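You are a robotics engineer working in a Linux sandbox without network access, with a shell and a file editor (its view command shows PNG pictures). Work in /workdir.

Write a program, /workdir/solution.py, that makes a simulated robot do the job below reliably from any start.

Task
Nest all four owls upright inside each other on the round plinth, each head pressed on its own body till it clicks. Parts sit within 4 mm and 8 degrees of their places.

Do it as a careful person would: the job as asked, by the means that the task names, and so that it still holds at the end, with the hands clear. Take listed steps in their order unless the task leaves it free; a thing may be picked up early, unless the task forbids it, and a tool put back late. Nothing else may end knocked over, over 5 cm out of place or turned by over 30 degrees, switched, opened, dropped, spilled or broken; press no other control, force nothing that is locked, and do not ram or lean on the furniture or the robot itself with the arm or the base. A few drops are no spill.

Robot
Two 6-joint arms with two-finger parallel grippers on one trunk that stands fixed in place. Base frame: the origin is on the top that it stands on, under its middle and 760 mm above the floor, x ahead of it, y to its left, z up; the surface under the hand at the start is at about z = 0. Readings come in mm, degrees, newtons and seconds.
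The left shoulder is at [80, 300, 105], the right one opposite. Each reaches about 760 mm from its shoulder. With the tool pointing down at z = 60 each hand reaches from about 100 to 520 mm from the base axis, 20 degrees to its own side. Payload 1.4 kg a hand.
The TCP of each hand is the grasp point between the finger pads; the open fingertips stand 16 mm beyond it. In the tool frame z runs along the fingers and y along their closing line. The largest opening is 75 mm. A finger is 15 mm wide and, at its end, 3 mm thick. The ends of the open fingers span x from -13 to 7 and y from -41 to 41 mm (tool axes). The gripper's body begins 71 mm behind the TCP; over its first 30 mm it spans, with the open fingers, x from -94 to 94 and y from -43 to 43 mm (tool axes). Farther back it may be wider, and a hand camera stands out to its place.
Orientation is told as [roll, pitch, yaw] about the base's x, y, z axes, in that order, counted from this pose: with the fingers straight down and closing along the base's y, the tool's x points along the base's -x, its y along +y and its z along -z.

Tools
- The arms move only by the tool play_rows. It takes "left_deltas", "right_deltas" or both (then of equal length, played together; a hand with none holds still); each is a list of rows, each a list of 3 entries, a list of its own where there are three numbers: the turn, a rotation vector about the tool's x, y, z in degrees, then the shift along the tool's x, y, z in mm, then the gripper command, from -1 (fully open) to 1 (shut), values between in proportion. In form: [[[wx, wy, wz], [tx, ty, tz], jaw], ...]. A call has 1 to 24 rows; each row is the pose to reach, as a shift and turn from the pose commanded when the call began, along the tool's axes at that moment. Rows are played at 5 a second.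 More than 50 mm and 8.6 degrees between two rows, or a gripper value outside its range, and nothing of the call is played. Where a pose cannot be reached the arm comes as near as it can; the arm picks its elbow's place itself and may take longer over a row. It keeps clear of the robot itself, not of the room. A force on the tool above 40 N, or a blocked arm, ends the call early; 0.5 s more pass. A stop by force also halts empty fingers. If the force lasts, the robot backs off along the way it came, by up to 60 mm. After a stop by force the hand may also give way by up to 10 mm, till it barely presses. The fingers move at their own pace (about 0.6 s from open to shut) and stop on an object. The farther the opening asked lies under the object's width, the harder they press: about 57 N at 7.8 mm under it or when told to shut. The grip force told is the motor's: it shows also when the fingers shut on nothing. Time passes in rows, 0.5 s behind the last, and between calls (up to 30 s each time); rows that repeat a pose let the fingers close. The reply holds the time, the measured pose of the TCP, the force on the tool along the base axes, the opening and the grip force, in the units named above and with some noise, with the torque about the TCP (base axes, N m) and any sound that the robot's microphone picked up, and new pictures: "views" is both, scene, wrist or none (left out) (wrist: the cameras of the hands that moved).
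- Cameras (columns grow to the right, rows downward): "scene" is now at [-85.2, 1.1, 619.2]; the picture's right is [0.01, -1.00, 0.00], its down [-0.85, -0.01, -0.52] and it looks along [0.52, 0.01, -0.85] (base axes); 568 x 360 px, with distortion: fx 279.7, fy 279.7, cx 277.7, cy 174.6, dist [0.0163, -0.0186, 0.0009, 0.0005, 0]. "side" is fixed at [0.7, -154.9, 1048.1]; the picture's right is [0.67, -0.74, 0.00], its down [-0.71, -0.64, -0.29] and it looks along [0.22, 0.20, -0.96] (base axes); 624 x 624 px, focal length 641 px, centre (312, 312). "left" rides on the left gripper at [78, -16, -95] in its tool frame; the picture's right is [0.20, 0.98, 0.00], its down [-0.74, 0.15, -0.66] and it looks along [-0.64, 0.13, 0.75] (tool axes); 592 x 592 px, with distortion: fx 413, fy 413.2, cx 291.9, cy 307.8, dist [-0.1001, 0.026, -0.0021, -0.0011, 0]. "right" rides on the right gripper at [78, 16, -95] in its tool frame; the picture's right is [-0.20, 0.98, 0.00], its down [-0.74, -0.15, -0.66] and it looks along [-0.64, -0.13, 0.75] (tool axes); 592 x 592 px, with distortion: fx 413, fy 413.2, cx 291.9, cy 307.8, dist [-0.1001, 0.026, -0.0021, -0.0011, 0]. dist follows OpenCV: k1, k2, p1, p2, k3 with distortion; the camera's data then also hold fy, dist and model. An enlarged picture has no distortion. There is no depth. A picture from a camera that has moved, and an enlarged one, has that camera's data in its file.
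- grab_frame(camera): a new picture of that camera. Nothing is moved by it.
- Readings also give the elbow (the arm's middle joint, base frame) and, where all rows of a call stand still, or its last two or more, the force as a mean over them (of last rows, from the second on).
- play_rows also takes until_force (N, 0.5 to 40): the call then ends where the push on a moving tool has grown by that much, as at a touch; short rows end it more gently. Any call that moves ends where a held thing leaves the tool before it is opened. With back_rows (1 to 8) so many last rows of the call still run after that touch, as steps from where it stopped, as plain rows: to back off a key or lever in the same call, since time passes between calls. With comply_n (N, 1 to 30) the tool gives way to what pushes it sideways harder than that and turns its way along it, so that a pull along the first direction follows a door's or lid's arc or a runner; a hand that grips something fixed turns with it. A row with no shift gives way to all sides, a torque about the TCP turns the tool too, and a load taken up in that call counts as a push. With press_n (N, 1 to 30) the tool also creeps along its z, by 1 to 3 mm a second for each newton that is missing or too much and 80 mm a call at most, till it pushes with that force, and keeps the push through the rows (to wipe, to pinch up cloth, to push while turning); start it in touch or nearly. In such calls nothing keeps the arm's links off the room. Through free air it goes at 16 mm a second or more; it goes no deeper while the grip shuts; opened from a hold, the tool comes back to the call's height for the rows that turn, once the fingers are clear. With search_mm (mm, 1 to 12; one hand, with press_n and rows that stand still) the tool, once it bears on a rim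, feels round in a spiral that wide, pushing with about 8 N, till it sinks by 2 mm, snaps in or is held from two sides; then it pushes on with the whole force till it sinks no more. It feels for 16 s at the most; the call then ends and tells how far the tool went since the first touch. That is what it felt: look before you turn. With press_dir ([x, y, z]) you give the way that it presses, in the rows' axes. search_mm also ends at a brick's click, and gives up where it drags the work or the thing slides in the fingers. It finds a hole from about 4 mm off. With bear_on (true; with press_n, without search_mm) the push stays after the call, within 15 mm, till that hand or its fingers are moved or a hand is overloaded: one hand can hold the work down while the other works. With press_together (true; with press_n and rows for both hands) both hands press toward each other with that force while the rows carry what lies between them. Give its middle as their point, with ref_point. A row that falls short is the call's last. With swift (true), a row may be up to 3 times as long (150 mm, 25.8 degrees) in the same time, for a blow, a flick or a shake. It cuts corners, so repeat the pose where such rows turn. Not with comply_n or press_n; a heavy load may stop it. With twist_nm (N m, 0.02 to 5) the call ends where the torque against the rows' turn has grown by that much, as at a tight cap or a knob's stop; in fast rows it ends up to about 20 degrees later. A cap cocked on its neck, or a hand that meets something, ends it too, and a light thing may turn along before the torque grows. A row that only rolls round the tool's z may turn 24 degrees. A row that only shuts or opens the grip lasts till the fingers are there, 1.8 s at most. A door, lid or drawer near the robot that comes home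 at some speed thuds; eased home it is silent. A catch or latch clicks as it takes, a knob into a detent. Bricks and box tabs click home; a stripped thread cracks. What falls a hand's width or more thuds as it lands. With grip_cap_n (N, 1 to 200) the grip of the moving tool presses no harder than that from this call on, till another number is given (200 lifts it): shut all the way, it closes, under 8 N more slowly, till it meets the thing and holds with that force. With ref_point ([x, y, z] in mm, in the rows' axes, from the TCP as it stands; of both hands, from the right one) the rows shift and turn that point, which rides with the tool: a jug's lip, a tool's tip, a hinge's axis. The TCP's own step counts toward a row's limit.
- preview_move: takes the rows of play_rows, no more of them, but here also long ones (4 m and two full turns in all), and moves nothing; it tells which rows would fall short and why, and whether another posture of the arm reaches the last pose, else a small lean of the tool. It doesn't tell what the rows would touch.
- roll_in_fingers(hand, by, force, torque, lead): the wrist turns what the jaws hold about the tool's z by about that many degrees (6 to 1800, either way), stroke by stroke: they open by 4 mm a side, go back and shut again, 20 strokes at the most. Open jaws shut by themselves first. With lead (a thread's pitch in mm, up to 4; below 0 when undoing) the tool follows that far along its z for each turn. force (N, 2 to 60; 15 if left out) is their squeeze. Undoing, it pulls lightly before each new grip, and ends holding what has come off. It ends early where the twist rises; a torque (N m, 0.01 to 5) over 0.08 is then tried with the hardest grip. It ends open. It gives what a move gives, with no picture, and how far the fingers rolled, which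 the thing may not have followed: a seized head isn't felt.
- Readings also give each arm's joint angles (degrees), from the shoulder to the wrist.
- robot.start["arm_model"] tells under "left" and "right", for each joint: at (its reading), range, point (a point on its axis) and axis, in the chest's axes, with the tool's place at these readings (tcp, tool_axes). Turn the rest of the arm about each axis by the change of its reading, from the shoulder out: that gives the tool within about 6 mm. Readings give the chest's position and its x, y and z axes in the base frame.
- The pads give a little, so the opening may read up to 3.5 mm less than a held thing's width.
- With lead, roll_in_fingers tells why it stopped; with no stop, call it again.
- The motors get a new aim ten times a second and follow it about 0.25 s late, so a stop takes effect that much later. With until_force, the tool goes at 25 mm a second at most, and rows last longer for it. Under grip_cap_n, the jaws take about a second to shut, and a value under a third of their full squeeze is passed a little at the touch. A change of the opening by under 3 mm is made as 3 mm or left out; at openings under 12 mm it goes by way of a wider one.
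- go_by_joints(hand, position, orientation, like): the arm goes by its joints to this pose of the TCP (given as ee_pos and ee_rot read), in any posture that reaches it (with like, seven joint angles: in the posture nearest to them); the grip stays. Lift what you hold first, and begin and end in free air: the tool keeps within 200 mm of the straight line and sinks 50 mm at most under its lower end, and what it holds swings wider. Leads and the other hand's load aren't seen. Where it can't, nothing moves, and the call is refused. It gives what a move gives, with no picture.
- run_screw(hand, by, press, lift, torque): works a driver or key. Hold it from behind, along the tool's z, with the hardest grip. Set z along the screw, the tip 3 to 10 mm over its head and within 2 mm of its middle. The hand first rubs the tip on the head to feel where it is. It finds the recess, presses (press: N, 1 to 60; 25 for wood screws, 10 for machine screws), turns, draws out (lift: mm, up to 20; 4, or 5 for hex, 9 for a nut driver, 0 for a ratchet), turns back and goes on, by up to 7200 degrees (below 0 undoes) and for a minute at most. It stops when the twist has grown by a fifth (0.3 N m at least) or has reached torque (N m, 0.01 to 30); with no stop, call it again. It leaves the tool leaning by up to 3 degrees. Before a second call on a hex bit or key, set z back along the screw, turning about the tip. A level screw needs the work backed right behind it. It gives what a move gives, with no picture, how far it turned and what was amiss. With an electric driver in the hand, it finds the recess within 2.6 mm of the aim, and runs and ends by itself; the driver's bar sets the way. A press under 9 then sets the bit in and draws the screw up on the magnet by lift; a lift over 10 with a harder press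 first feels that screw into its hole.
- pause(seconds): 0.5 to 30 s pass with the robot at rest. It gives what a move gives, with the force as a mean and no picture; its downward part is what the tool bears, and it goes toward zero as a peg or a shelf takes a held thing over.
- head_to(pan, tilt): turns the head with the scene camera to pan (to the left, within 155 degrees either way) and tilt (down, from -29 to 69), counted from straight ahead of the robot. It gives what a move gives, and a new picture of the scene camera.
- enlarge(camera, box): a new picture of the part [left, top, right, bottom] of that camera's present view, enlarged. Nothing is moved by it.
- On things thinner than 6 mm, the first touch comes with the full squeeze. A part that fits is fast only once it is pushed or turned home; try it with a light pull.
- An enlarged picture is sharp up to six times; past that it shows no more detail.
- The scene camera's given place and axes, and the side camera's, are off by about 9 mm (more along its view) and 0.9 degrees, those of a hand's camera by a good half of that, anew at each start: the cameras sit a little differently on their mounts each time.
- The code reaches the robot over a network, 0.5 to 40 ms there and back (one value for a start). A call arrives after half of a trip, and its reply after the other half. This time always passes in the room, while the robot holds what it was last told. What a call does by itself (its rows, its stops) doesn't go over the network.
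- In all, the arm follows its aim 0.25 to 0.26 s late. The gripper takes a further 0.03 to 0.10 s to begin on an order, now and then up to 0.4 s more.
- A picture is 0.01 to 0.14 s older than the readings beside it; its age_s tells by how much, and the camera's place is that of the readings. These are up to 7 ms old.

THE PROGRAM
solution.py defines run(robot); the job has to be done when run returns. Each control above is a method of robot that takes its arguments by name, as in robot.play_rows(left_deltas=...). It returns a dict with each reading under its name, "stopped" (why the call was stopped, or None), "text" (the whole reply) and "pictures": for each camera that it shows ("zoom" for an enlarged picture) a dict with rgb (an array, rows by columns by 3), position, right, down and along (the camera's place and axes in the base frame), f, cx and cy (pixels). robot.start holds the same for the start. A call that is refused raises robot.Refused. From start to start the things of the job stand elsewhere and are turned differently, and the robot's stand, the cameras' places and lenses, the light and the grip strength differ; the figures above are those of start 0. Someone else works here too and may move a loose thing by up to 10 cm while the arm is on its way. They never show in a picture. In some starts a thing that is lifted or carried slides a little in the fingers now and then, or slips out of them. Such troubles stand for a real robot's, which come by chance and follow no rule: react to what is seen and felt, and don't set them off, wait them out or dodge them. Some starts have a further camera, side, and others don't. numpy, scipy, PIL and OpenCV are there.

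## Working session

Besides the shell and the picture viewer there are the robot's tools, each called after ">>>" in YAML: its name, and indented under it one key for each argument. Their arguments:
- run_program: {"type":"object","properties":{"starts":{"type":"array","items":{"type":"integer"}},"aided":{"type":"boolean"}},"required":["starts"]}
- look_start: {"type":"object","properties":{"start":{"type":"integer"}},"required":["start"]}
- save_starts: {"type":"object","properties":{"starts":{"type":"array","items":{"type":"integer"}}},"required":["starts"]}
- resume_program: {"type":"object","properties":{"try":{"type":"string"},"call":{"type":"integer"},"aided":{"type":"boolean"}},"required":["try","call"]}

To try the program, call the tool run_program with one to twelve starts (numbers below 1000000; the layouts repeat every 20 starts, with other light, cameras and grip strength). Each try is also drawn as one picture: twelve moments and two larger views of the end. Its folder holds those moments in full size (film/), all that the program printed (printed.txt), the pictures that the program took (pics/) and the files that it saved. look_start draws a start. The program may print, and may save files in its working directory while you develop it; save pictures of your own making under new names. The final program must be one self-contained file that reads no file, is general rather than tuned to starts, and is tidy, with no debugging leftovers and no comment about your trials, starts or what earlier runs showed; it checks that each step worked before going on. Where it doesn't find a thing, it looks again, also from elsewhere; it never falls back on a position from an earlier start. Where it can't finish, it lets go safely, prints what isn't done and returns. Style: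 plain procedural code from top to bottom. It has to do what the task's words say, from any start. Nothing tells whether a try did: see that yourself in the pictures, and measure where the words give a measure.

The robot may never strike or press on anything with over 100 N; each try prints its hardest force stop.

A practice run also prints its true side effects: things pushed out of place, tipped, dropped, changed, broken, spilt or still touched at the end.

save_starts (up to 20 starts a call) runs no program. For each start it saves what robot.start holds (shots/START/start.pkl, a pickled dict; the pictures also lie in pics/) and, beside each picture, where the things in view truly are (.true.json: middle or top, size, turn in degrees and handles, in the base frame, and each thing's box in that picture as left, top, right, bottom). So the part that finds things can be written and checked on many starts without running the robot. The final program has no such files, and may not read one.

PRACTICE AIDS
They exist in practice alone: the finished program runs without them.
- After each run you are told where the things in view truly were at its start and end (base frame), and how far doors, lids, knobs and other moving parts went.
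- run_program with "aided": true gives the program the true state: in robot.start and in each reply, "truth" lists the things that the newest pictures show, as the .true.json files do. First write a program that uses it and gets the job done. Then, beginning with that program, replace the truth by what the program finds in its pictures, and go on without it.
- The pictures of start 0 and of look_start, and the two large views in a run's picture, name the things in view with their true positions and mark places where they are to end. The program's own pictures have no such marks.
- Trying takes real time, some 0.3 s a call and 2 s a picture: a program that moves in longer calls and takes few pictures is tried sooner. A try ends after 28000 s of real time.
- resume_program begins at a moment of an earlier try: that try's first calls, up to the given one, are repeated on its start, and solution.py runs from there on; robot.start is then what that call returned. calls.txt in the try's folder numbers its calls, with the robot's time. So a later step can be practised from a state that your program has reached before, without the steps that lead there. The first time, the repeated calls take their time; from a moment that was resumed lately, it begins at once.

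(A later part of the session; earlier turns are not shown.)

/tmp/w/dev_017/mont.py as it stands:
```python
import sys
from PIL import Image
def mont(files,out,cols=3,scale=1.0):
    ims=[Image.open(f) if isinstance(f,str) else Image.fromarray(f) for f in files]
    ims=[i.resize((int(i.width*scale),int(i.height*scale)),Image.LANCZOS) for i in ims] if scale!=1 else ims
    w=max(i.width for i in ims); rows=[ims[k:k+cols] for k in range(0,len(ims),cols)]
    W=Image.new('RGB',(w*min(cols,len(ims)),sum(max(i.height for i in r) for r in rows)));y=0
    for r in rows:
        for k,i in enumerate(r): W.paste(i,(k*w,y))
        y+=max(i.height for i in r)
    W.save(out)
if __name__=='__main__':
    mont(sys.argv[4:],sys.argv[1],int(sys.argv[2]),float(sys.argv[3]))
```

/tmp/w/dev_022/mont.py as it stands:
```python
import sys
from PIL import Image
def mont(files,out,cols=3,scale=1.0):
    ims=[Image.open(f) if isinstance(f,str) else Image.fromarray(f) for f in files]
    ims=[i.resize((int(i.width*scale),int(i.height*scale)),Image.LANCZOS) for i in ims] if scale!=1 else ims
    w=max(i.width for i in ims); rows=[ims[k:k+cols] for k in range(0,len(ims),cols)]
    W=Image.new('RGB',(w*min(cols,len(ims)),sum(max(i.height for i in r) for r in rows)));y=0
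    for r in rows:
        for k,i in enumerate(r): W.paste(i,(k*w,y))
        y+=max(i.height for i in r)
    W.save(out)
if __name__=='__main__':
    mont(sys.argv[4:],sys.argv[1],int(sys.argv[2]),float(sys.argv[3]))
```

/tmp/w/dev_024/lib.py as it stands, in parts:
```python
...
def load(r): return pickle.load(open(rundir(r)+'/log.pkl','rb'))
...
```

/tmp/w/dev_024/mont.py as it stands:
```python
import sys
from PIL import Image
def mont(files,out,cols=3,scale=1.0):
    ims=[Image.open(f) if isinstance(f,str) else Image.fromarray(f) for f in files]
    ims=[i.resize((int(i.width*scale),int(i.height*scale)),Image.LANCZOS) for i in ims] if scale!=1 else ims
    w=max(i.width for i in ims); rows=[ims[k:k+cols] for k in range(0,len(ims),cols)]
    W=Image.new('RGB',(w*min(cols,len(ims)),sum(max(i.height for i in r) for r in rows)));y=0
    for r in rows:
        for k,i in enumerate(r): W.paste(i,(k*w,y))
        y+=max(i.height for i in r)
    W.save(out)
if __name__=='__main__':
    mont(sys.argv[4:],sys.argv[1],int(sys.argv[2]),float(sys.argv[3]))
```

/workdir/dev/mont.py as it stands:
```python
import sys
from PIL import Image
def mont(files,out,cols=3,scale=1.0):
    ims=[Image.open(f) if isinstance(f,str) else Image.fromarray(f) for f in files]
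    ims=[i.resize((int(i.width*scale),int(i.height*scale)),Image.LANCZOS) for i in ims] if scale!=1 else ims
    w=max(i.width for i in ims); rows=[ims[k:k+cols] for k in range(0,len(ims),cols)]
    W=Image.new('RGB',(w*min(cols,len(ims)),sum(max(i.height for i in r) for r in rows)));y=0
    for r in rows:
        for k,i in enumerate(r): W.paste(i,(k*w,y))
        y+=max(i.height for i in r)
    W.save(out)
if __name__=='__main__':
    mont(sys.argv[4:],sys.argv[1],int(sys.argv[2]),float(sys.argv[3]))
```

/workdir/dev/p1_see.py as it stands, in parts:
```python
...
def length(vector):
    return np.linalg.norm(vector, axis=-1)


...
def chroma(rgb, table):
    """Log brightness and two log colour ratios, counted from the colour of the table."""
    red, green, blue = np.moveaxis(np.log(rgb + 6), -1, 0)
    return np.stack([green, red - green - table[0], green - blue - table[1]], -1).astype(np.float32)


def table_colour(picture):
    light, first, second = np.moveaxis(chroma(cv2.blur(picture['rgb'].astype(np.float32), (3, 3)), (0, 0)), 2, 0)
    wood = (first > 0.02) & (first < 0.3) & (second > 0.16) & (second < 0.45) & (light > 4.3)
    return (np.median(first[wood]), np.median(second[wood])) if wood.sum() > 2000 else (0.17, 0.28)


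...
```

```bash
cd /workdir; cat runs/029_start23/printed.txt | tail -40; python /tmp/w/tr.py 029_start23 | head -200; cat /tmp/w/tr.py; cat dev/lib.py
```

```text
baby: the baby is no longer in the fingers
baby: the plinth is not where it was
baby: a pose is out of reach
baby: the plinth is not where it was
baby: the plinth is not where it was
baby: the plinth is not where it was
baby: the plinth is not where it was
baby: the baby is no longer in the fingers
baby: the plinth is not where it was
baby: a pose is out of reach
small head: a pose is out of reach
small head: the plinth is not where it was
small head: the plinth is not where it was
small head: a pose is out of reach
small head: a pose is out of reach
small head: the plinth is not where it was
small head: the plinth is not where it was
small head: the large body is not where it was
small head: the large body is not where it was
small head: a pose is out of reach
small head: a pose is out of reach
small head: the large body is not where it was
small head: the large body is not where it was
small head: the large body is not where it was
small head: the large body is not where it was
small head: the plinth is not where it was
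Not done: small head, medium head, large head
0 ===== large body 0.00
15   thing large body [334 -267 28] tilt 0 m 0.88 true [318, -263, 32] 0
57 ===== medium body 46.20
65   thing medium body [222 -148 24] tilt 0 m 0.88 true [221, -150, 28] 0
114 ===== small body 92.00
122   thing small body [329 -183 20] tilt 1 m 0.87 true [325, -187, 24] 0
168 ===== baby 131.80
176   thing baby [128 -211 17] tilt 93 m 0.91 true [130, -215, 12] 93
178 grip right cost -0.3 + 28 lean -104 stopover [140.5 -100.5 12.5] [0.71 -0.71 0.00]
226   thing baby [135 -99 17] tilt 92 m 0.79 true [141, -99, 12] 93
233 grip right cost 3.5 + 11.5 lean 64 stopover [139.3 -2.5 22.6] [0.06 0.21 0.98]
239 grip right cost 4.6 + 27.6 lean 104 stopover [300.5 80.5 12.5] [0.71 0.71 0.00]
289   thing baby [301 80 17] tilt 92 m 0.90 true [305, 76, 12] 93
292 grip left cost 3.1 + 9.7 lean 57 stopover [359.8 20.3 22] [0.03 -0.06 1.00]
334   thing baby [357 25 26] tilt 2 m 0.83 true [360, 24, 22] 0
444 TROUBLE the baby is no longer in the fingers
471   thing baby [361 21 26] tilt 2 m 0.86 true [360, 23, 22] 0
506 TROUBLE the plinth is not where it was
531   thing baby [364 29 26] tilt 2 m 0.85 true [360, 23, 22] 0
556 TROUBLE a pose is out of reach
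581   thing baby [357 35 26] tilt 2 m 0.81 true [361, 19, 22] 0
620 TROUBLE the plinth is not where it was
645   thing baby [364 28 26] tilt 2 m 0.86 true [362, 21, 22] 0
679 TROUBLE the plinth is not where it was
704   thing baby [364 27 26] tilt 2 m 0.82 true [361, 23, 22] 0
740 TROUBLE the plinth is not where it was
765   thing baby [370 13 26] tilt 2 m 0.88 true [363, 21, 22] 0
805 TROUBLE the plinth is not where it was
830   thing baby [363 26 26] tilt 2 m 0.86 true [363, 21, 22] 0
880 TROUBLE the baby is no longer in the fingers
907   thing baby [362 30 26] tilt 2 m 0.83 true [365, 16, 22] 0
942 TROUBLE the plinth is not where it was
967   thing baby [364 21 26] tilt 2 m 0.81 true [363, 17, 22] 0
990 TROUBLE a pose is out of reach
1015   thing baby [359 29 26] tilt 2 m 0.80 true [363, 13, 22] 0
1071 ===== small head 846.20
1079   thing small head [194 224 21] tilt 1 m 0.80 true [195, 207, 25] 0
1101 TROUBLE a pose is out of reach
1128   thing small head [193 223 22] tilt 4 m 0.80 true [197, 207, 25] 0
1166 TROUBLE the plinth is not where it was
1192   thing small head [194 208 22] tilt 2 m 0.83 true [197, 205, 25] 0
1227 TROUBLE the plinth is not where it was
1253   thing small head [196 203 22] tilt 3 m 0.80 true [198, 199, 25] 0
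1284 TROUBLE a pose is out of reach
1311   thing small head [193 215 22] tilt 2 m 0.79 true [198, 198, 25] 0
1334 TROUBLE a pose is out of reach
1359   thing small head [196 213 22] tilt 4 m 0.83 true [200, 197, 25] 0
1397 TROUBLE the plinth is not where it was
1423   thing small head [197 202 21] tilt 1 m 0.83 true [199, 198, 25] 0
1467 TROUBLE the plinth is not where it was
1489   thing small head [199 203 22] tilt 4 m 0.82 true [202, 198, 25] 0
1536 TROUBLE the large body is not where it was
1563   thing small head [200 214 22] tilt 5 m 0.82 true [203, 199, 25] 0
1612 TROUBLE the large body is not where it was
1639   thing small head [202 215 22] tilt 4 m 0.85 true [205, 199, 25] 0
1672 TROUBLE a pose is out of reach
1697   thing small head [201 214 22] tilt 4 m 0.86 true [205, 197, 25] 0
1729 TROUBLE a pose is out of reach
1754   thing small head [200 211 23] tilt 5 m 0.86 true [205, 194, 25] 0
   (5 previews)
1784 TROUBLE the large body is not where it was
1809   thing small head [202 207 22] tilt 4 m 0.82 true [205, 191, 25] 0
1877 TROUBLE the large body is not where it was
1894 TROUBLE the large body is not where it was
1965 TROUBLE the large body is not where it was
2020   thing small head [297 -41 24] tilt 10 m 0.47 true [250, -39, 76] 5
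2067 TROUBLE the plinth is not where it was
import sys,glob,re
d=glob.glob('/workdir/runs/%s'%sys.argv[1])[0]
lo,hi=(int(sys.argv[2]),int(sys.argv[3])) if len(sys.argv)>2 else (0,10**9)
full=len(sys.argv)>2; pv=0
for l in open(d+'/trace.txt'):
    n=int(l.split()[0]); l=l.rstrip()
    if not lo<=n<=hi: continue
    if ' preview ' in l: pv+=1; continue
    if full:
        if any(k in l for k in ('   play','thing plinth','steer to','press ')): continue
    elif not any(k in l for k in ('=====','TROUBLE','CHAOS','BLOCKED','REFUSED','stopover','loose seated','thud',' thing ')) or 'thing plinth' in l or 'held thing' in l and 'TEXT' in l: continue
    if not full and ' grip ' in l: l=re.sub(r' q \[.*?\] \[.*?\]','',l)
    if pv>3: print('   (%d previews)'%pv)
    pv=0; print(re.sub(r'\.0\b','',l)[:190])
import pickle,numpy as np,glob,json,sys
exec(''.join(l for f in ('p1_see.py','p2_arm.py','p3_look.py','p4_plan.py','p5_job.py') for l in open('/workdir/dev/'+f) if not l.rstrip().endswith('#D')))
np.set_printoptions(precision=2,suppress=True,linewidth=220)
PARTS={p.name:p for p in ORDER+[PLINTH,LARGE_OWL]}
def rundir(r): return sorted(glob.glob('/workdir/runs/%s*'%r))[0]
def load(r): return pickle.load(open(rundir(r)+'/log.pkl','rb'))
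def view_of(r,n,calls=None,seen=None):
    if calls is None: calls,seen=load(r)
    cam,p=list(calls[n][2]['pictures'].items())[0]
    e=[s for s in seen if s[0]==n]
    files=sorted((f for f in glob.glob(rundir(r)+'/pics/*.png') if '/000_' not in f),key=lambda f:int(f.split('/')[-1].split('_')[0]))
    k=sum(1 for c in calls[1:n] if not isinstance(c[2],str) and c[2]['pictures'])
    p=dict(p,rgb=cv2.imread(files[k])[...,::-1])
    v=make_view(p,e[0][2]['table'] if e else table_colour(p))
    if e: v.position,v.axes=e[0][2]['position'],e[0][2]['axes']
    return v,[posed(PARTS[a],b,c,d) for s in e for a,b,c,d in s[3]]
def motions(r):
    calls,_=load(r);aim={};out=[]
    c=SimpleNamespace(read=calls[0][2])
    for h in SIDE: aim[h]=pose(c,h)
    for n,(name,k,rep) in enumerate(calls):
        if isinstance(rep,str) or 'left_ee_pos' not in rep: continue
        new=SimpleNamespace(read=rep)
        if name=='go_by_joints': aim[k['hand']]=np.array(k['position']),Rotation.from_euler('xyz',k['orientation'],degrees=True).as_matrix()@POINTING_DOWN
        if name=='play_rows':
            h='left' if 'left_deltas' in k else 'right';x=k[h+'_deltas'][-1];p,R=aim[h];a0=joint_angles(h,p,R)
            aim[h]=p+R@np.array(x[1]),R@turn(np.radians(x[0]))
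            out.append(SimpleNamespace(n=n,hand=h,rows=len(k[h+'_deltas']),a0=a0,a1=joint_angles(h,*aim[h]),q0=joints(c,h),q1=joints(new,h),rep=rep))
            if rep['stopped']: aim[h]=pose(new,h)
        c=new
    return out
def draw(view,things,tag=''):
    img=np.ascontiguousarray(np.clip(view.rgb,0,255).astype(np.uint8))
    for t in things:
        p,n,k=edges_of(view,t);s=scale_at(view,t.centre);m,c=seek_edges(view,t.part.colour,p,n,k,1,s)
        for q,ok,vis in zip(project(view,p),(np.abs(m)<max(0.3,0.9/s))&(c>0.5),unhidden(view,p)):
            if vis: cv2.circle(img,(int(q[0]*4),int(q[1]*4)),4,(0,255,255) if ok else (255,0,255),-1,cv2.LINE_AA,2)
    cv2.putText(img,tag,(4,22),0,0.7,(255,255,255),2)
    return img
```

```bash
cd /workdir; python /tmp/w/tr.py 029_start23 334 560 | cut -c1-220
```

```text
334    spot far 1.03 paper 0 baby [368.5 25.2 10.5] [-0.01 0.03 1.00] m 0.83
334    lead 0.83
334   thing baby [357 25 26] tilt 2 m 0.83 true [360, 24, 22] 0
336 grip left cost 0 + 0 lean 18 q [42 22 97 42 89 -2] [61 19 92 51 90 1]  [249.9 -41.1 64.2] [0.00 -0.00 1.00]
339    again baby [367.4 20.7 20.1] [-0.03 -0.01 1.00] m 0.88
343    follow baby [362.5 20.3 23.5] [-0.04 -0.00 1.00] m 0.90
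347    follow baby [362.6 19.3 22.6] [-0.04 -0.01 1.00] m 0.93
354 pinch miss [-0.4 -0 1.6]
357    follow baby [365.2 19.1 98.9] [-0.20 0.12 0.97] m 0.62
357 held [0.1 0.9 22] [-0.08 -0.03 -1.00] open 23.00
363    nest foot 85.1 off [-2.9 23.6] tilt 1.2 m 0.63 0.95 base [253.8 -43.8 39.5] [-0.03 0.01]
365    nest foot 80.2 off [2.2 -4.2] tilt 9 m 0.66 0.96 base [255.2 -44.2 40.3] [-0.03 0.01]
367    nest foot 76.9 off [1.6 -3.6] tilt 3 m 0.64 0.98 base [255.2 -43.7 39.8] [-0.03 0.01]
369    nest foot 69.7 off [2.2 -3.9] tilt 9.8 m 0.68 0.95 base [254.8 -44.3 40.5] [-0.04 0.01]
371    nest foot 81.5 off [-1.8 -3] tilt 1.9 m 0.64 0.96 base [255.8 -42.9 39.5] [-0.03 0.01]
373    nest foot 68.9 off [-2.4 2.1] tilt 7.4 m 0.68 0.95 base [255.4 -42.7 39.5] [-0.03 0.01]
384    nest foot 61.9 off [0.92 -0.58] tilt 5.1 m 0.67 0.96 base [254 -43.7 40] [-0.03 0.01]
392    nest foot 63.1 off [-1.3 -1.1] tilt 5.5 m 0.63 0.95 base [254.4 -43.6 39.9] [-0.03 0.01]
396    nest foot 48.6 off [-0.42 -0.60] tilt 7.1 m 0.56 0.94 base [253.8 -43.5 39.9] [-0.03 0.01]
401    nest foot 39.9 off [-0.2 1.7] tilt 8.8 m 0.49 0.91 base [252.9 -43.5 39.8] [-0.03 0.01]
403    nest foot 68.3 off [1.1 -0.3] tilt 4.5 m 0.68 0.95 base [254.6 -43.7 40.1] [-0.03 0.01]
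405    nest foot 80.9 off [4.3 -7.7] tilt 12.2 m 0.67 0.96 base [255.5 -44.3 40.7] [-0.04 0.01]
407    nest foot 76.8 off [1.2 -3.9] tilt 8.3 m 0.69 0.97 base [255.6 -43.6 39.8] [-0.03 0.01]
409    nest foot 78.6 off [-1.1 -3] tilt 2 m 0.65 0.96 base [256.1 -43.1 39.8] [-0.03 0.01]
411    nest foot 67 off [1.6 -6.2] tilt 10.3 m 0.69 0.95 base [256 -43.5 40.6] [-0.04 0.01]
418    nest foot 66 off [-1 1.1] tilt 7.1 m 0.70 0.93 base [254.9 -43.9 40.3] [-0.03 0.01]
424    nest foot 63.5 off [-0.62 -0.72] tilt 6.6 m 0.64 0.94 base [254.7 -43.8 39.6] [-0.03 0.01]
435    nest foot 45.1 off [-1.5 0.6] tilt 3.7 m 0.43 0.91 base [253.7 -43.8 40] [-0.03 0.01]
440    nest foot 44.6 off [-8.7 8] tilt 45.1 m 0.53 0.91 base [253.8 -44.2 39.2] [-0.03 0.01]
442    nest foot 78.5 off [-7.8 7.8] tilt 75.1 m 0.51 0.96 base [255.4 -43.8 40.8] [-0.03 0.01]
444    lost part baby [250.2 -46.9 121.1] [-0.34 0.40 0.85] m 0.31
444 TROUBLE the baby is no longer in the fingers
457 down at [0.7 -1.2 -0.7] [0, -0.7, 6.1]
471    spot far 1.02 paper 0 baby [371.9 21.1 12.2] [-0.02 0.02 1.00] m 0.86
471    lead 0.86
471   thing baby [361 21 26] tilt 2 m 0.86 true [360, 23, 22] 0
473 grip right cost 0.2 + 0 lean 18 q [48 32 82 48 92 2] [52 4 110 48 88 -7]  [254.7 -43.9 64.2] [-0.00 -0.00 1.00]
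476    again baby [364 29.3 16.9] [0.05 0.02 1.00] m 0.89
480    follow baby [359.5 25.7 22] [0.01 -0.03 1.00] m 0.95
485    follow baby [360.1 26.3 21.6] [0.01 -0.02 1.00] m 0.96
486 pinch miss [-0.61 -0.35 -0.62]
489    follow baby [359.8 23.8 108] [0.00 -0.02 1.00] m 0.85
489 held [4.6 -0.3 13.2] [-0.30 0.01 -0.95] open 23.00
495    lost base large body [245.2 -24.4 42.9] [0.08 -0.28 0.96] m 0.91
496    lost base large body [245.6 -24.4 43.1] [0.08 -0.28 0.96] m 0.90
500    lost base large body [246.6 -25.5 42.8] [0.08 -0.28 0.96] m 0.76
501    lost base large body [246.9 -25.1 42.5] [0.08 -0.28 0.96] m 0.82
505    lost base large body [244.6 -24.1 42.5] [0.08 -0.28 0.96] m 0.94
506    lost base large body [244.2 -24.5 42.5] [0.08 -0.28 0.96] m 0.94
506 TROUBLE the plinth is not where it was
517 down at [-0 1 -2.4] [0.2, 0.4, 3.5]
531    spot far 1.03 paper 0 baby [377.9 29.9 8.2] [0.00 0.03 1.00] m 0.85
531    lead 0.85
531   thing baby [364 29 26] tilt 2 m 0.85 true [360, 23, 22] 0
533 grip left cost 1.3 + 0 lean 18 q [42 24 94 45 97 26] [59 18 93 51 90 -0]  [257.4 -35.1 64.2] [0.00 -0.00 1.00]
536    again baby [364.4 21.5 24.3] [-0.07 -0.01 1.00] m 0.87
540    follow baby [364.4 20.2 22.8] [-0.02 -0.02 1.00] m 0.91
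545    follow baby [364.8 19 21.5] [0.04 -0.01 1.00] m 0.82
547 pinch miss [0.58 0.46 -0.72]
550    follow baby [361.5 20 106.1] [-0.03 -0.02 1.00] m 0.81
550 held [3.7 0 15.1] [-0.28 0.00 -0.96] open 23.00
556    nest foot 67.7 off [0.2 15.9] tilt 23.1 m 0.60 0.83 base [250.1 -33.1 45.2] [0.04 -0.25]
556 TROUBLE a pose is out of reach
```

```bash
cd /workdir/runs/029_start37; python /workdir/dev/mont.py /tmp/w/m.png 3 0.8 pics/014_scene.png pics/015_zoom.png pics/016_zoom.png pics/017_zoom.png v015.jpg v027.jpg
```

```text
(no output)
```

View /tmp/w/m.png

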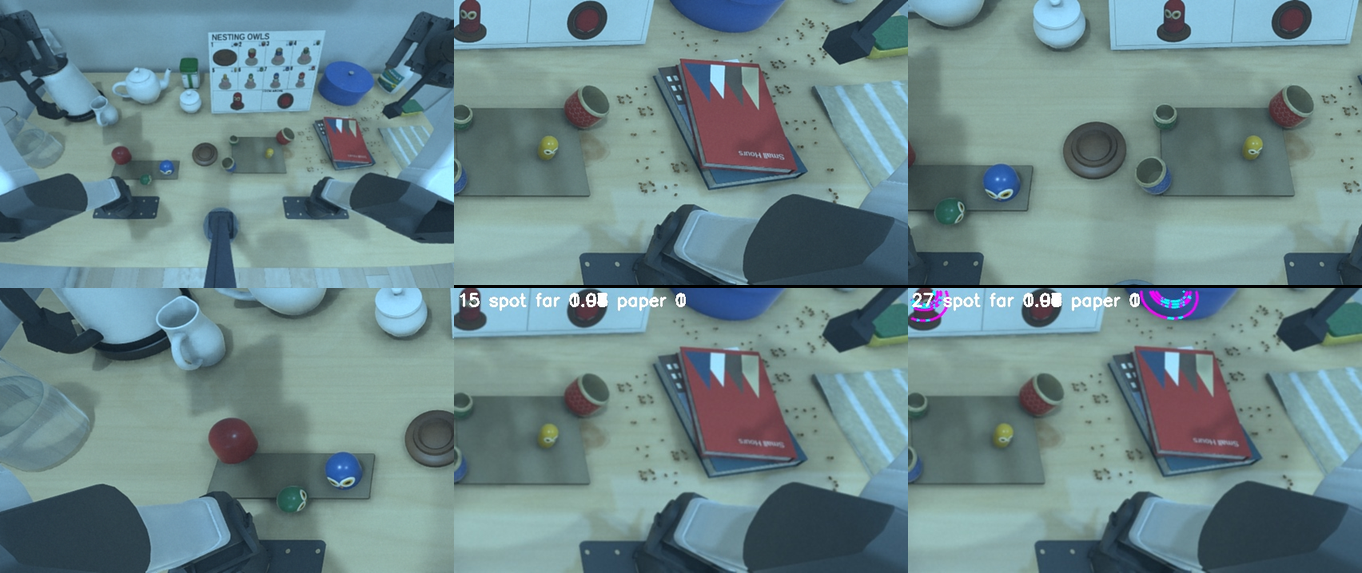

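```bash
cd /workdir/dev; cat > /tmp/w/tc.py <<'E'
exec(open('/workdir/dev/lib.py').read())
import os
rows=[]
for f in sorted(glob.glob('/workdir/shots/*/pics/*scene.png'))+sorted(glob.glob('/workdir/runs/029*/pics/000_scene.png')):
    out=[]
    for cam in ('scene','left','right','side'):
        g=f.replace('scene',cam)
        if not os.path.exists(g): continue
        rgb=cv2.imread(g)[...,::-1]
        light, first, second = np.moveaxis(chroma(cv2.blur(rgb.astype(np.float32), (3, 3)), (0, 0)), 2, 0)
        wood = (first > 0.02) & (first < 0.3) & (second > 0.16) & (second < 0.45) & (light > 4.3)
        t=table_colour({'rgb':rgb})
        out.append('%s %.2f %.2f (%.0f%%)'%(cam,t[0],t[1],100*wood.mean()))
    print(f.split('/')[3],' | '.join(out))
E
python /tmp/w/tc.py; ls /workdir/shots | tr '\n' ' '
```

```text
0 scene 0.21 0.29 (54%) | left 0.20 0.29 (59%) | right 0.21 0.29 (45%) | side 0.20 0.25 (52%)
1 scene 0.17 0.28 (56%) | left 0.24 0.35 (72%) | right 0.23 0.33 (51%) | side 0.18 0.28 (64%)
10 scene 0.18 0.27 (44%) | left 0.15 0.25 (45%) | right 0.18 0.24 (49%) | side 0.14 0.26 (46%)
11 scene 0.19 0.28 (49%) | left 0.20 0.29 (59%) | right 0.21 0.30 (50%) | side 0.19 0.26 (59%)
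12 scene 0.23 0.28 (57%) | left 0.19 0.27 (45%) | right 0.19 0.26 (51%) | side 0.10 0.21 (44%)
13 scene 0.23 0.31 (48%) | left 0.22 0.31 (62%) | right 0.22 0.31 (54%) | side 0.24 0.27 (68%)
14 scene 0.20 0.31 (54%) | left 0.25 0.34 (58%) | right 0.20 0.32 (50%) | side 0.20 0.31 (58%)
15 scene 0.21 0.31 (54%) | left 0.21 0.31 (60%) | right 0.15 0.27 (46%) | side 0.24 0.28 (67%)
16 scene 0.13 0.23 (39%) | left 0.20 0.27 (61%) | right 0.19 0.25 (36%) | side 0.21 0.27 (57%)
17 scene 0.22 0.27 (58%) | left 0.22 0.30 (57%) | right 0.23 0.29 (42%) | side 0.18 0.25 (48%)
18 scene 0.19 0.26 (51%) | left 0.21 0.27 (56%) | right 0.18 0.26 (47%) | side 0.20 0.22 (56%)
19 scene 0.18 0.30 (50%) | left 0.13 0.27 (45%) | right 0.17 0.29 (45%) | side 0.20 0.32 (57%)
2 scene 0.18 0.28 (49%) | left 0.18 0.28 (46%) | right 0.24 0.29 (42%) | side 0.16 0.28 (66%)
3 scene 0.17 0.29 (60%) | left 0.21 0.31 (52%) | right 0.20 0.29 (45%) | side 0.17 0.28 (60%)
4 scene 0.20 0.28 (51%) | left 0.23 0.30 (46%) | right 0.24 0.32 (47%) | side 0.21 0.29 (54%)
5 scene 0.14 0.25 (45%) | left 0.14 0.26 (54%) | right 0.18 0.28 (50%) | side 0.15 0.23 (58%)
6 scene 0.16 0.27 (40%) | left 0.14 0.27 (58%) | right 0.18 0.29 (53%) | side 0.07 0.20 (36%)
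7 scene 0.14 0.22 (44%) | left 0.10 0.19 (55%) | right 0.10 0.20 (54%) | side 0.12 0.21 (42%)
8 scene 0.23 0.30 (64%) | left 0.15 0.27 (44%) | right 0.16 0.25 (35%) | side 0.19 0.26 (47%)
9 scene 0.20 0.28 (51%) | left 0.14 0.24 (55%) | right 0.21 0.28 (50%) | side 0.18 0.24 (66%)
029_start21 scene 0.26 0.30 (46%) | left 0.23 0.30 (54%) | right 0.25 0.29 (52%) | side 0.20 0.26 (56%)
029_start22 scene 0.18 0.26 (49%) | left 0.28 0.29 (17%) | right 0.23 0.30 (41%) | side 0.23 0.29 (67%)
029_start23 scene 0.19 0.30 (58%) | left 0.18 0.29 (50%) | right 0.21 0.32 (48%) | side 0.16 0.28 (58%)
029_start24 scene 0.20 0.30 (56%) | left 0.18 0.28 (45%) | right 0.23 0.31 (38%) | side 0.20 0.24 (41%)
029_start25 scene 0.21 0.30 (47%) | left 0.21 0.30 (55%) | right 0.22 0.30 (49%) | side 0.24 0.26 (71%)
029_start28 scene 0.18 0.30 (45%) | left 0.19 0.32 (47%) | right 0.18 0.32 (39%) | side 0.14 0.28 (58%)
029_start30 scene 0.15 0.22 (37%) | left 0.20 0.20 (43%) | right 0.20 0.24 (45%) | side 0.20 0.25 (45%)
029_start37 scene 0.17 0.28 (0%) | left 0.19 0.25 (52%) | right 0.18 0.25 (40%) | side 0.15 0.23 (45%)
029_start38 scene 0.18 0.24 (46%) | left 0.18 0.24 (56%) | right 0.27 0.28 (49%) | side 0.16 0.26 (55%)
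029_start39 scene 0.28 0.32 (41%) | left 0.20 0.29 (41%) | right 0.21 0.28 (43%) | side 0.21 0.29 (58%)
0 1 10 11 12 13 14 15 16 17 18 19 2 3 4 5 6 7 8 9 
```

>>> save_starts:
  starts: [37,100,101,102,103,104,105,106,107,108,109,110,111,112,113,114,115,116,117,118]

```text
shots/37: start.pkl, pics/000_scene.true.json, pics/000_right.true.json, pics/000_left.true.json, pics/000_side.true.json
shots/100: start.pkl, pics/000_scene.true.json, pics/000_right.true.json, pics/000_left.true.json, pics/000_side.true.json
shots/101: start.pkl, pics/000_scene.true.json, pics/000_right.true.json, pics/000_left.true.json, pics/000_side.true.json
shots/102: start.pkl, pics/000_scene.true.json, pics/000_right.true.json, pics/000_left.true.json, pics/000_side.true.json
shots/103: start.pkl, pics/000_scene.true.json, pics/000_right.true.json, pics/000_left.true.json, pics/000_side.true.json
shots/104: start.pkl, pics/000_scene.true.json, pics/000_right.true.json, pics/000_left.true.json, pics/000_side.true.json
shots/105: start.pkl, pics/000_scene.true.json, pics/000_right.true.json, pics/000_left.true.json, pics/000_side.true.json
shots/106: start.pkl, pics/000_scene.true.json, pics/000_right.true.json, pics/000_left.true.json, pics/000_side.true.json
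shots/107: start.pkl, pics/000_scene.true.json, pics/000_right.true.json, pics/000_left.true.json, pics/000_side.true.json
shots/108: start.pkl, pics/000_scene.true.json, pics/000_right.true.json, pics/000_left.true.json, pics/000_side.true.json
shots/109: start.pkl, pics/000_scene.true.json, pics/000_right.true.json, pics/000_left.true.json, pics/000_side.true.json
shots/110: start.pkl, pics/000_scene.true.json, pics/000_right.true.json, pics/000_left.true.json, pics/000_side.true.json
shots/111: start.pkl, pics/000_scene.true.json, pics/000_right.true.json, pics/000_left.true.json, pics/000_side.true.json
shots/112: start.pkl, pics/000_scene.true.json, pics/000_right.true.json, pics/000_left.true.json, pics/000_side.true.json
shots/113: start.pkl, pics/000_scene.true.json, pics/000_right.true.json, pics/000_left.true.json, pics/000_side.true.json
shots/114: start.pkl, pics/000_scene.true.json, pics/000_right.true.json, pics/000_left.true.json, pics/000_side.true.json
shots/115: start.pkl, pics/000_scene.true.json, pics/000_right.true.json, pics/000_left.true.json, pics/000_side.true.json
shots/116: start.pkl, pics/000_scene.true.json, pics/000_right.true.json, pics/000_left.true.json, pics/000_side.true.json
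shots/117: start.pkl, pics/000_scene.true.json, pics/000_right.true.json, pics/000_left.true.json, pics/000_side.true.json
shots/118: start.pkl, pics/000_scene.true.json, pics/000_right.true.json, pics/000_left.true.json, pics/000_side.true.json
```

>>> save_starts:
  starts: [119,120,121,122,123,124,125,126,127,128,129,130,131,132,133,134,135,136,137,138]

```text
shots/119: start.pkl, pics/000_scene.true.json, pics/000_right.true.json, pics/000_left.true.json, pics/000_side.true.json
shots/120: start.pkl, pics/000_scene.true.json, pics/000_right.true.json, pics/000_left.true.json, pics/000_side.true.json
shots/121: start.pkl, pics/000_scene.true.json, pics/000_right.true.json, pics/000_left.true.json, pics/000_side.true.json
shots/122: start.pkl, pics/000_scene.true.json, pics/000_right.true.json, pics/000_left.true.json, pics/000_side.true.json
shots/123: start.pkl, pics/000_scene.true.json, pics/000_right.true.json, pics/000_left.true.json, pics/000_side.true.json
shots/124: start.pkl, pics/000_scene.true.json, pics/000_right.true.json, pics/000_left.true.json, pics/000_side.true.json
shots/125: start.pkl, pics/000_scene.true.json, pics/000_right.true.json, pics/000_left.true.json, pics/000_side.true.json
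shots/126: start.pkl, pics/000_scene.true.json, pics/000_right.true.json, pics/000_left.true.json, pics/000_side.true.json
shots/127: start.pkl, pics/000_scene.true.json, pics/000_right.true.json, pics/000_left.true.json, pics/000_side.true.json
shots/128: start.pkl, pics/000_scene.true.json, pics/000_right.true.json, pics/000_left.true.json, pics/000_side.true.json
shots/129: start.pkl, pics/000_scene.true.json, pics/000_right.true.json, pics/000_left.true.json, pics/000_side.true.json
shots/130: start.pkl, pics/000_scene.true.json, pics/000_right.true.json, pics/000_left.true.json, pics/000_side.true.json
shots/131: start.pkl, pics/000_scene.true.json, pics/000_right.true.json, pics/000_left.true.json, pics/000_side.true.json
shots/132: start.pkl, pics/000_scene.true.json, pics/000_right.true.json, pics/000_left.true.json, pics/000_side.true.json
shots/133: start.pkl, pics/000_scene.true.json, pics/000_right.true.json, pics/000_left.true.json, pics/000_side.true.json
shots/134: start.pkl, pics/000_scene.true.json, pics/000_right.true.json, pics/000_left.true.json, pics/000_side.true.json
shots/135: start.pkl, pics/000_scene.true.json, pics/000_right.true.json, pics/000_left.true.json, pics/000_side.true.json
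shots/136: start.pkl, pics/000_scene.true.json, pics/000_right.true.json, pics/000_left.true.json, pics/000_side.true.json
shots/137: start.pkl, pics/000_scene.true.json, pics/000_right.true.json, pics/000_left.true.json, pics/000_side.true.json
shots/138: start.pkl, pics/000_scene.true.json, pics/000_right.true.json, pics/000_left.true.json, pics/000_side.true.json
```

>>> save_starts:
  starts: [139,140,141,142,143,144,145,146,147,148,149,150,151,152,153,154,155,156,157,158]

```text
shots/139: start.pkl, pics/000_scene.true.json, pics/000_right.true.json, pics/000_left.true.json, pics/000_side.true.json
shots/140: start.pkl, pics/000_scene.true.json, pics/000_right.true.json, pics/000_left.true.json, pics/000_side.true.json
shots/141: start.pkl, pics/000_scene.true.json, pics/000_right.true.json, pics/000_left.true.json, pics/000_side.true.json
shots/142: start.pkl, pics/000_scene.true.json, pics/000_right.true.json, pics/000_left.true.json, pics/000_side.true.json
shots/143: start.pkl, pics/000_scene.true.json, pics/000_right.true.json, pics/000_left.true.json, pics/000_side.true.json
shots/144: start.pkl, pics/000_scene.true.json, pics/000_right.true.json, pics/000_left.true.json, pics/000_side.true.json
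shots/145: start.pkl, pics/000_scene.true.json, pics/000_right.true.json, pics/000_left.true.json, pics/000_side.true.json
shots/146: start.pkl, pics/000_scene.true.json, pics/000_right.true.json, pics/000_left.true.json, pics/000_side.true.json
shots/147: start.pkl, pics/000_scene.true.json, pics/000_right.true.json, pics/000_left.true.json, pics/000_side.true.json
shots/148: start.pkl, pics/000_scene.true.json, pics/000_right.true.json, pics/000_left.true.json, pics/000_side.true.json
shots/149: start.pkl, pics/000_scene.true.json, pics/000_right.true.json, pics/000_left.true.json, pics/000_side.true.json
shots/150: start.pkl, pics/000_scene.true.json, pics/000_right.true.json, pics/000_left.true.json, pics/000_side.true.json
shots/151: start.pkl, pics/000_scene.true.json, pics/000_right.true.json, pics/000_left.true.json, pics/000_side.true.json
shots/152: start.pkl, pics/000_scene.true.json, pics/000_right.true.json, pics/000_left.true.json, pics/000_side.true.json
shots/153: start.pkl, pics/000_scene.true.json, pics/000_right.true.json, pics/000_left.true.json, pics/000_side.true.json
shots/154: start.pkl, pics/000_scene.true.json, pics/000_right.true.json, pics/000_left.true.json, pics/000_side.true.json
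shots/155: start.pkl, pics/000_scene.true.json, pics/000_right.true.json, pics/000_left.true.json, pics/000_side.true.json
shots/156: start.pkl, pics/000_scene.true.json, pics/000_right.true.json, pics/000_left.true.json, pics/000_side.true.json
shots/157: start.pkl, pics/000_scene.true.json, pics/000_right.true.json, pics/000_left.true.json, pics/000_side.true.json
shots/158: start.pkl, pics/000_scene.true.json, pics/000_right.true.json, pics/000_left.true.json, pics/000_side.true.json
```

```bash
cd /workdir/dev; cat > /tmp/w/tc.py <<'E'
exec(open('/workdir/dev/lib.py').read())
import os
from scipy.ndimage import gaussian_filter
def mode_colour(picture):
    image = chroma(cv2.blur(picture['rgb'].astype(np.float32), (5, 5)), (0, 0))[::3, ::3].reshape(-1, 3)
    ratios = image[image[:, 0] > np.median(image[:, 0]) - 0.3, 1:]
    near = np.exp(-((ratios[::20, None] - ratios[None, ::5]) ** 2).sum(-1) / 0.03 ** 2).sum(1)
    o=np.argsort(-near); c=ratios[::20]
    best=c[o[0]]
    far=[k for k in o if length(c[k]-best)>0.12]
    return best, near[o[0]]/len(ratios[::5]), c[far[0]], near[far[0]]/len(ratios[::5]), np.median(image[:,0])
for d in sorted(glob.glob('/workdir/shots/*'),key=lambda s:int(s.split('/')[-1])):
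    s=pickle.load(open(d+'/start.pkl','rb')); out=[]
    for cam,p in s['pictures'].items():
        t=table_colour(p); b,n,b2,n2,l=mode_colour(p)
        if length(b-t)>0.035 or n2>0.5*n or length(b-[0.19,0.28])>0.11 or l<4.5: out.append('%s old %s new %s %.2f 2nd %s %.2f l %.1f'%(cam,np.array(t),b,n,b2,n2,l))
    if out: print(d.split('/')[-1],' | '.join(out))
E
python /tmp/w/tc.py
```

```text
2 scene old [0.18 0.28] new [0.18 0.29] 0.37 2nd [0.06 0.1 ] 0.23 l 5.2 | right old [0.24 0.29] new [0.24 0.29] 0.41 2nd [0.12 0.11] 0.30 l 5.2 | side old [0.16 0.28] new [0.17 0.29] 0.33 2nd [0.12 0.17] 0.20 l 5.0
3 right old [0.2  0.29] new [0.2 0.3] 0.38 2nd [0.04 0.07] 0.20 l 5.2
4 right old [0.24 0.32] new [0.24 0.33] 0.37 2nd [0.11 0.15] 0.35 l 4.9 | side old [0.21 0.29] new [0.21 0.3 ] 0.33 2nd [0.08 0.12] 0.21 l 5.1
5 scene old [0.14 0.25] new [0.14 0.26] 0.27 2nd [0.08 0.13] 0.15 l 5.2
6 scene old [0.16 0.27] new [0.05 0.1 ] 0.30 2nd [0.16 0.27] 0.30 l 5.1 | side old [0.07 0.2 ] new [0.07 0.2 ] 0.30 2nd [-0.05  0.02] 0.13 l 5.1
7 scene old [0.14 0.22] new [0.15 0.22] 0.41 2nd [0.01 0.04] 0.21 l 5.0 | right old [0.1 0.2] new [0.1  0.21] 0.47 2nd [-0.04  0.03] 0.17 l 5.0 | left old [0.1  0.19] new [0.1 0.2] 0.60 2nd [-0.05 -0.  ] 0.14 l 5.0
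8 right old [0.16 0.25] new [0.16 0.25] 0.41 2nd [0.02 0.06] 0.34 l 4.9
9 scene old [0.2  0.28] new [0.21 0.29] 0.30 2nd [0.08 0.12] 0.22 l 5.0 | right old [0.21 0.28] new [0.22 0.29] 0.39 2nd [0.08 0.12] 0.22 l 4.9
10 scene old [0.18 0.27] new [0.18 0.27] 0.36 2nd [0.06 0.08] 0.19 l 5.0 | side old [0.14 0.26] new [0.14 0.26] 0.35 2nd [0.02 0.08] 0.20 l 5.1
11 scene old [0.19 0.28] new [0.2  0.28] 0.36 2nd [0.06 0.1 ] 0.22 l 5.1 | side old [0.19 0.26] new [0.2  0.29] 0.28 2nd [0.07 0.11] 0.16 l 5.2
12 left old [0.19 0.27] new [0.19 0.27] 0.48 2nd [0.05 0.08] 0.24 l 5.1 | side old [0.1  0.21] new [0.1  0.21] 0.40 2nd [-0.06  0.02] 0.19 l 5.1
13 scene old [0.23 0.31] new [0.23 0.31] 0.39 2nd [0.08 0.12] 0.28 l 5.1
14 scene old [0.2  0.31] new [0.2  0.32] 0.38 2nd [0.07 0.13] 0.20 l 5.0 | side old [0.2  0.31] new [0.21 0.32] 0.31 2nd [0.08 0.14] 0.21 l 5.1
16 scene old [0.13 0.23] new [0.13 0.23] 0.31 2nd [-0.02  0.04] 0.30 l 5.1 | right old [0.19 0.25] new [0.19 0.25] 0.27 2nd [0.05 0.05] 0.16 l 4.6
17 right old [0.23 0.29] new [0.23 0.29] 0.44 2nd [0.08 0.11] 0.31 l 4.9
18 right old [0.18 0.26] new [0.18 0.26] 0.38 2nd [0.04 0.09] 0.21 l 4.7 | side old [0.2  0.22] new [0.2  0.24] 0.27 2nd [0.06 0.07] 0.14 l 5.1
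19 scene old [0.18 0.3 ] new [0.18 0.3 ] 0.36 2nd [0.05 0.1 ] 0.22 l 5.1 | right old [0.17 0.29] new [0.17 0.29] 0.50 2nd [0.02 0.09] 0.29 l 5.2
37 scene old [0.17 0.28] new [-0.19  0.04] 0.34 2nd [-0.32 -0.14] 0.31 l 5.1 | right old [0.18 0.25] new [0.18 0.25] 0.48 2nd [0.05 0.08] 0.29 l 4.9
100 scene old [0.24 0.31] new [0.24 0.32] 0.40 2nd [0.08 0.12] 0.30 l 5.1 | right old [0.26 0.33] new [0.27 0.33] 0.47 2nd [0.1  0.13] 0.24 l 4.9
102 right old [0.18 0.29] new [0.19 0.29] 0.43 2nd [0.05 0.12] 0.26 l 5.1
104 scene old [0.22 0.29] new [0.24 0.33] 0.28 2nd [0.12 0.15] 0.19 l 5.1 | right old [0.22 0.31] new [0.09 0.13] 0.38 2nd [0.22 0.32] 0.36 l 4.9
106 scene old [0.17 0.27] new [0.17 0.27] 0.30 2nd [0.04 0.09] 0.15 l 5.0 | right old [0.21 0.2 ] new [0.32 0.35] 0.42 2nd [0.19 0.19] 0.19 l 4.9 | side old [0.19 0.26] new [0.19 0.27] 0.27 2nd [0.06 0.11] 0.15 l 5.0
107 scene old [0.11 0.21] new [0.12 0.21] 0.43 2nd [-0.03  0.01] 0.27 l 5.1
108 right old [0.21 0.25] new [0.21 0.25] 0.40 2nd [0.09 0.08] 0.27 l 4.9 | left old [0.21 0.27] new [0.22 0.27] 0.26 2nd [0.11 0.11] 0.19 l 5.1
109 right old [0.13 0.22] new [0.13 0.22] 0.46 2nd [-0.    0.05] 0.24 l 4.9
110 left old [0.27 0.32] new [0.27 0.32] 0.39 2nd [0.12 0.11] 0.20 l 4.9 | side old [0.25 0.3 ] new [0.25 0.3 ] 0.35 2nd [0.11 0.12] 0.23 l 5.1
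111 scene old [0.21 0.27] new [0.09 0.08] 0.40 2nd [0.22 0.28] 0.27 l 5.0
114 side old [0.23 0.31] new [0.24 0.33] 0.32 2nd [0.08 0.1 ] 0.16 l 5.1
115 scene old [0.14 0.21] new [0.14 0.21] 0.34 2nd [0.01 0.01] 0.21 l 5.0
116 scene old [0.15 0.21] new [0.02 0.03] 0.41 2nd [0.15 0.21] 0.21 l 5.0 | right old [0.18 0.22] new [0.18 0.22] 0.30 2nd [0.05 0.03] 0.17 l 4.6 | side old [0.14 0.2 ] new [0.14 0.2 ] 0.30 2nd [0.09 0.09] 0.18 l 5.1
117 right old [0.18 0.24] new [0.18 0.24] 0.51 2nd [0.06 0.07] 0.26 l 5.0 | left old [0.12 0.18] new [0.12 0.18] 0.62 2nd [0.02 0.02] 0.11 l 4.8
118 scene old [0.17 0.25] new [0.17 0.25] 0.34 2nd [0.06 0.08] 0.22 l 5.2
119 right old [0.17 0.26] new [0.17 0.27] 0.49 2nd [0.02 0.08] 0.25 l 5.2 | left old [0.16 0.26] new [0.16 0.26] 0.41 2nd [0.   0.05] 0.23 l 4.8
120 right old [0.18 0.33] new [0.18 0.33] 0.45 2nd [0.05 0.14] 0.26 l 5.1
121 scene old [0.19 0.28] new [0.19 0.29] 0.34 2nd [0.07 0.1 ] 0.20 l 5.1 | right old [0.16 0.26] new [0.17 0.27] 0.41 2nd [0.04 0.1 ] 0.20 l 4.9
122 scene old [0.19 0.26] new [0.19 0.26] 0.45 2nd [0.04 0.07] 0.27 l 4.9 | right old [0.23 0.28] new [0.24 0.28] 0.40 2nd [0.08 0.09] 0.35 l 4.8 | left old [0.21 0.28] new [0.21 0.28] 0.36 2nd [0.05 0.08] 0.24 l 4.9
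123 scene old [0.16 0.27] new [0.17 0.28] 0.31 2nd [0.05 0.1 ] 0.16 l 5.2 | right old [0.18 0.3 ] new [0.18 0.3 ] 0.50 2nd [0.07 0.12] 0.25 l 5.0 | side old [0.2  0.29] new [0.22 0.31] 0.24 2nd [0.15 0.17] 0.15 l 5.2
124 scene old [0.14 0.22] new [0.14 0.23] 0.36 2nd [0.   0.07] 0.32 l 5.0 | right old [0.18 0.25] new [0.18 0.25] 0.39 2nd [0.05 0.1 ] 0.36 l 4.9 | side old [0.16 0.22] new [0.16 0.22] 0.38 2nd [0.02 0.06] 0.19 l 5.0
126 right old [0.2  0.29] new [0.21 0.31] 0.28 2nd [0.06 0.12] 0.17 l 4.7 | side old [0.2  0.29] new [0.21 0.3 ] 0.31 2nd [0.13 0.15] 0.19 l 5.0
127 scene old [0.21 0.24] new [0.21 0.24] 0.28 2nd [0.05 0.03] 0.27 l 5.0 | side old [0.19 0.24] new [0.19 0.24] 0.29 2nd [0.13 0.12] 0.20 l 5.1
128 right old [0.23 0.32] new [0.23 0.32] 0.37 2nd [0.09 0.11] 0.29 l 5.0 | side old [0.19 0.29] new [0.2 0.3] 0.24 2nd [0.13 0.15] 0.16 l 5.2
129 scene old [0.17 0.25] new [0.17 0.25] 0.37 2nd [0.05 0.08] 0.24 l 5.1 | side old [0.13 0.2 ] new [0.12 0.2 ] 0.23 2nd [-0.01  0.01] 0.15 l 5.1
130 scene old [0.06 0.19] new [0.06 0.19] 0.38 2nd [-0.05  0.01] 0.27 l 5.2 | right old [0.1 0.2] new [0.1  0.19] 0.44 2nd [-0.03  0.02] 0.04 l 4.8 | side old [0.14 0.22] new [0.14 0.22] 0.38 2nd [0.02 0.04] 0.21 l 5.1
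131 scene old [0.21 0.3 ] new [0.22 0.31] 0.36 2nd [0.08 0.12] 0.19 l 5.0
133 right old [0.19 0.27] new [0.19 0.28] 0.36 2nd [0.06 0.1 ] 0.18 l 4.8 | side old [0.19 0.22] new [0.2  0.22] 0.31 2nd [0.13 0.09] 0.20 l 5.1
135 scene old [0.19 0.28] new [0.19 0.28] 0.38 2nd [0.06 0.09] 0.27 l 5.1
136 right old [0.17 0.24] new [0.17 0.24] 0.31 2nd [0.03 0.04] 0.13 l 4.3 | side old [0.2  0.24] new [0.2  0.24] 0.25 2nd [0.06 0.06] 0.16 l 5.0
137 scene old [0.2  0.29] new [0.07 0.1 ] 0.36 2nd [0.2  0.29] 0.32 l 5.1 | right old [0.16 0.25] new [0.16 0.25] 0.45 2nd [0.04 0.07] 0.30 l 4.9 | side old [0.16 0.27] new [0.17 0.27] 0.34 2nd [0.04 0.09] 0.19 l 5.1
138 right old [0.12 0.2 ] new [0.12 0.2 ] 0.40 2nd [-0.02  0.02] 0.21 l 4.8
139 right old [0.25 0.32] new [0.25 0.33] 0.49 2nd [0.12 0.16] 0.27 l 4.9
140 scene old [0.17 0.29] new [0.06 0.1 ] 0.36 2nd [0.19 0.29] 0.19 l 5.3 | right old [0.17 0.27] new [0.18 0.27] 0.48 2nd [0.04 0.09] 0.29 l 4.9
141 side old [0.19 0.25] new [0.19 0.26] 0.29 2nd [0.15 0.14] 0.16 l 5.1
142 right old [0.19 0.29] new [0.19 0.29] 0.41 2nd [0.07 0.11] 0.32 l 5.0
143 scene old [0.17 0.25] new [0.04 0.04] 0.26 2nd [0.18 0.26] 0.21 l 5.1 | right old [0.2  0.29] new [0.21 0.29] 0.42 2nd [0.08 0.1 ] 0.25 l 5.0 | side old [0.12 0.25] new [0.12 0.26] 0.24 2nd [0.06 0.12] 0.14 l 5.2
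144 scene old [0.16 0.31] new [0.17 0.32] 0.42 2nd [0.02 0.11] 0.21 l 5.2 | right old [0.15 0.29] new [0.15 0.29] 0.38 2nd [-0.    0.08] 0.33 l 5.2 | side old [0.16 0.28] new [0.16 0.28] 0.35 2nd [0.02 0.08] 0.18 l 5.3
145 scene old [0.17 0.27] new [0.09 0.13] 0.26 2nd [0.17 0.28] 0.26 l 5.1
146 scene old [0.21 0.26] new [0.22 0.26] 0.38 2nd [0.07 0.06] 0.24 l 4.8 | side old [0.21 0.26] new [0.22 0.26] 0.29 2nd [0.14 0.13] 0.18 l 5.0
148 right old [0.16 0.24] new [0.17 0.24] 0.39 2nd [0.03 0.08] 0.35 l 5.0 | side old [0.16 0.23] new [0.16 0.24] 0.34 2nd [0.02 0.07] 0.25 l 5.0
149 scene old [0.16 0.28] new [0.16 0.29] 0.38 2nd [0.06 0.11] 0.19 l 5.2 | right old [0.09 0.22] new [0.09 0.22] 0.43 2nd [-0.03  0.04] 0.22 l 4.9 | side old [0.17 0.26] new [0.18 0.28] 0.30 2nd [0.14 0.16] 0.18 l 5.1
150 side old [0.19 0.25] new [0.19 0.25] 0.39 2nd [0.05 0.08] 0.23 l 5.2
153 scene old [0.22 0.26] new [0.23 0.26] 0.31 2nd [0.07 0.05] 0.17 l 4.9 | side old [0.19 0.24] new [0.2  0.24] 0.35 2nd [0.11 0.1 ] 0.21 l 5.0
154 side old [0.17 0.26] new [0.18 0.27] 0.30 2nd [0.05 0.11] 0.21 l 5.0
156 scene old [0.18 0.25] new [0.03 0.05] 0.34 2nd [0.18 0.26] 0.29 l 5.0 | right old [0.2  0.25] new [0.2  0.26] 0.24 2nd [0.04 0.01] 0.15 l 4.6 | side old [0.18 0.25] new [0.18 0.25] 0.35 2nd [0.03 0.04] 0.21 l 5.1
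157 scene old [0.13 0.18] new [0.13 0.19] 0.36 2nd [0.01 0.01] 0.21 l 5.3 | right old [0.14 0.18] new [0.14 0.17] 0.51 2nd [0.02 0.  ] 0.25 l 4.9
158 scene old [0.21 0.32] new [0.22 0.33] 0.32 2nd [0.08 0.15] 0.30 l 5.0 | right old [0.21 0.32] new [0.22 0.34] 0.39 2nd [0.08 0.16] 0.23 l 4.9 | side old [0.2  0.29] new [0.21 0.32] 0.32 2nd [0.08 0.15] 0.15 l 5.0
```

```bash
cp -r /workdir/dev /tmp/w/dev_029; cd /workdir/runs/029_start23; python /workdir/dev/mont.py /tmp/w/m.png 4 0.6 v347.jpg v357.jpg v365.jpg v367.jpg v401.jpg v424.jpg v435.jpg v440.jpg v442.jpg v444.jpg v489.jpg v495.jpg
```

```text
(no output)
```

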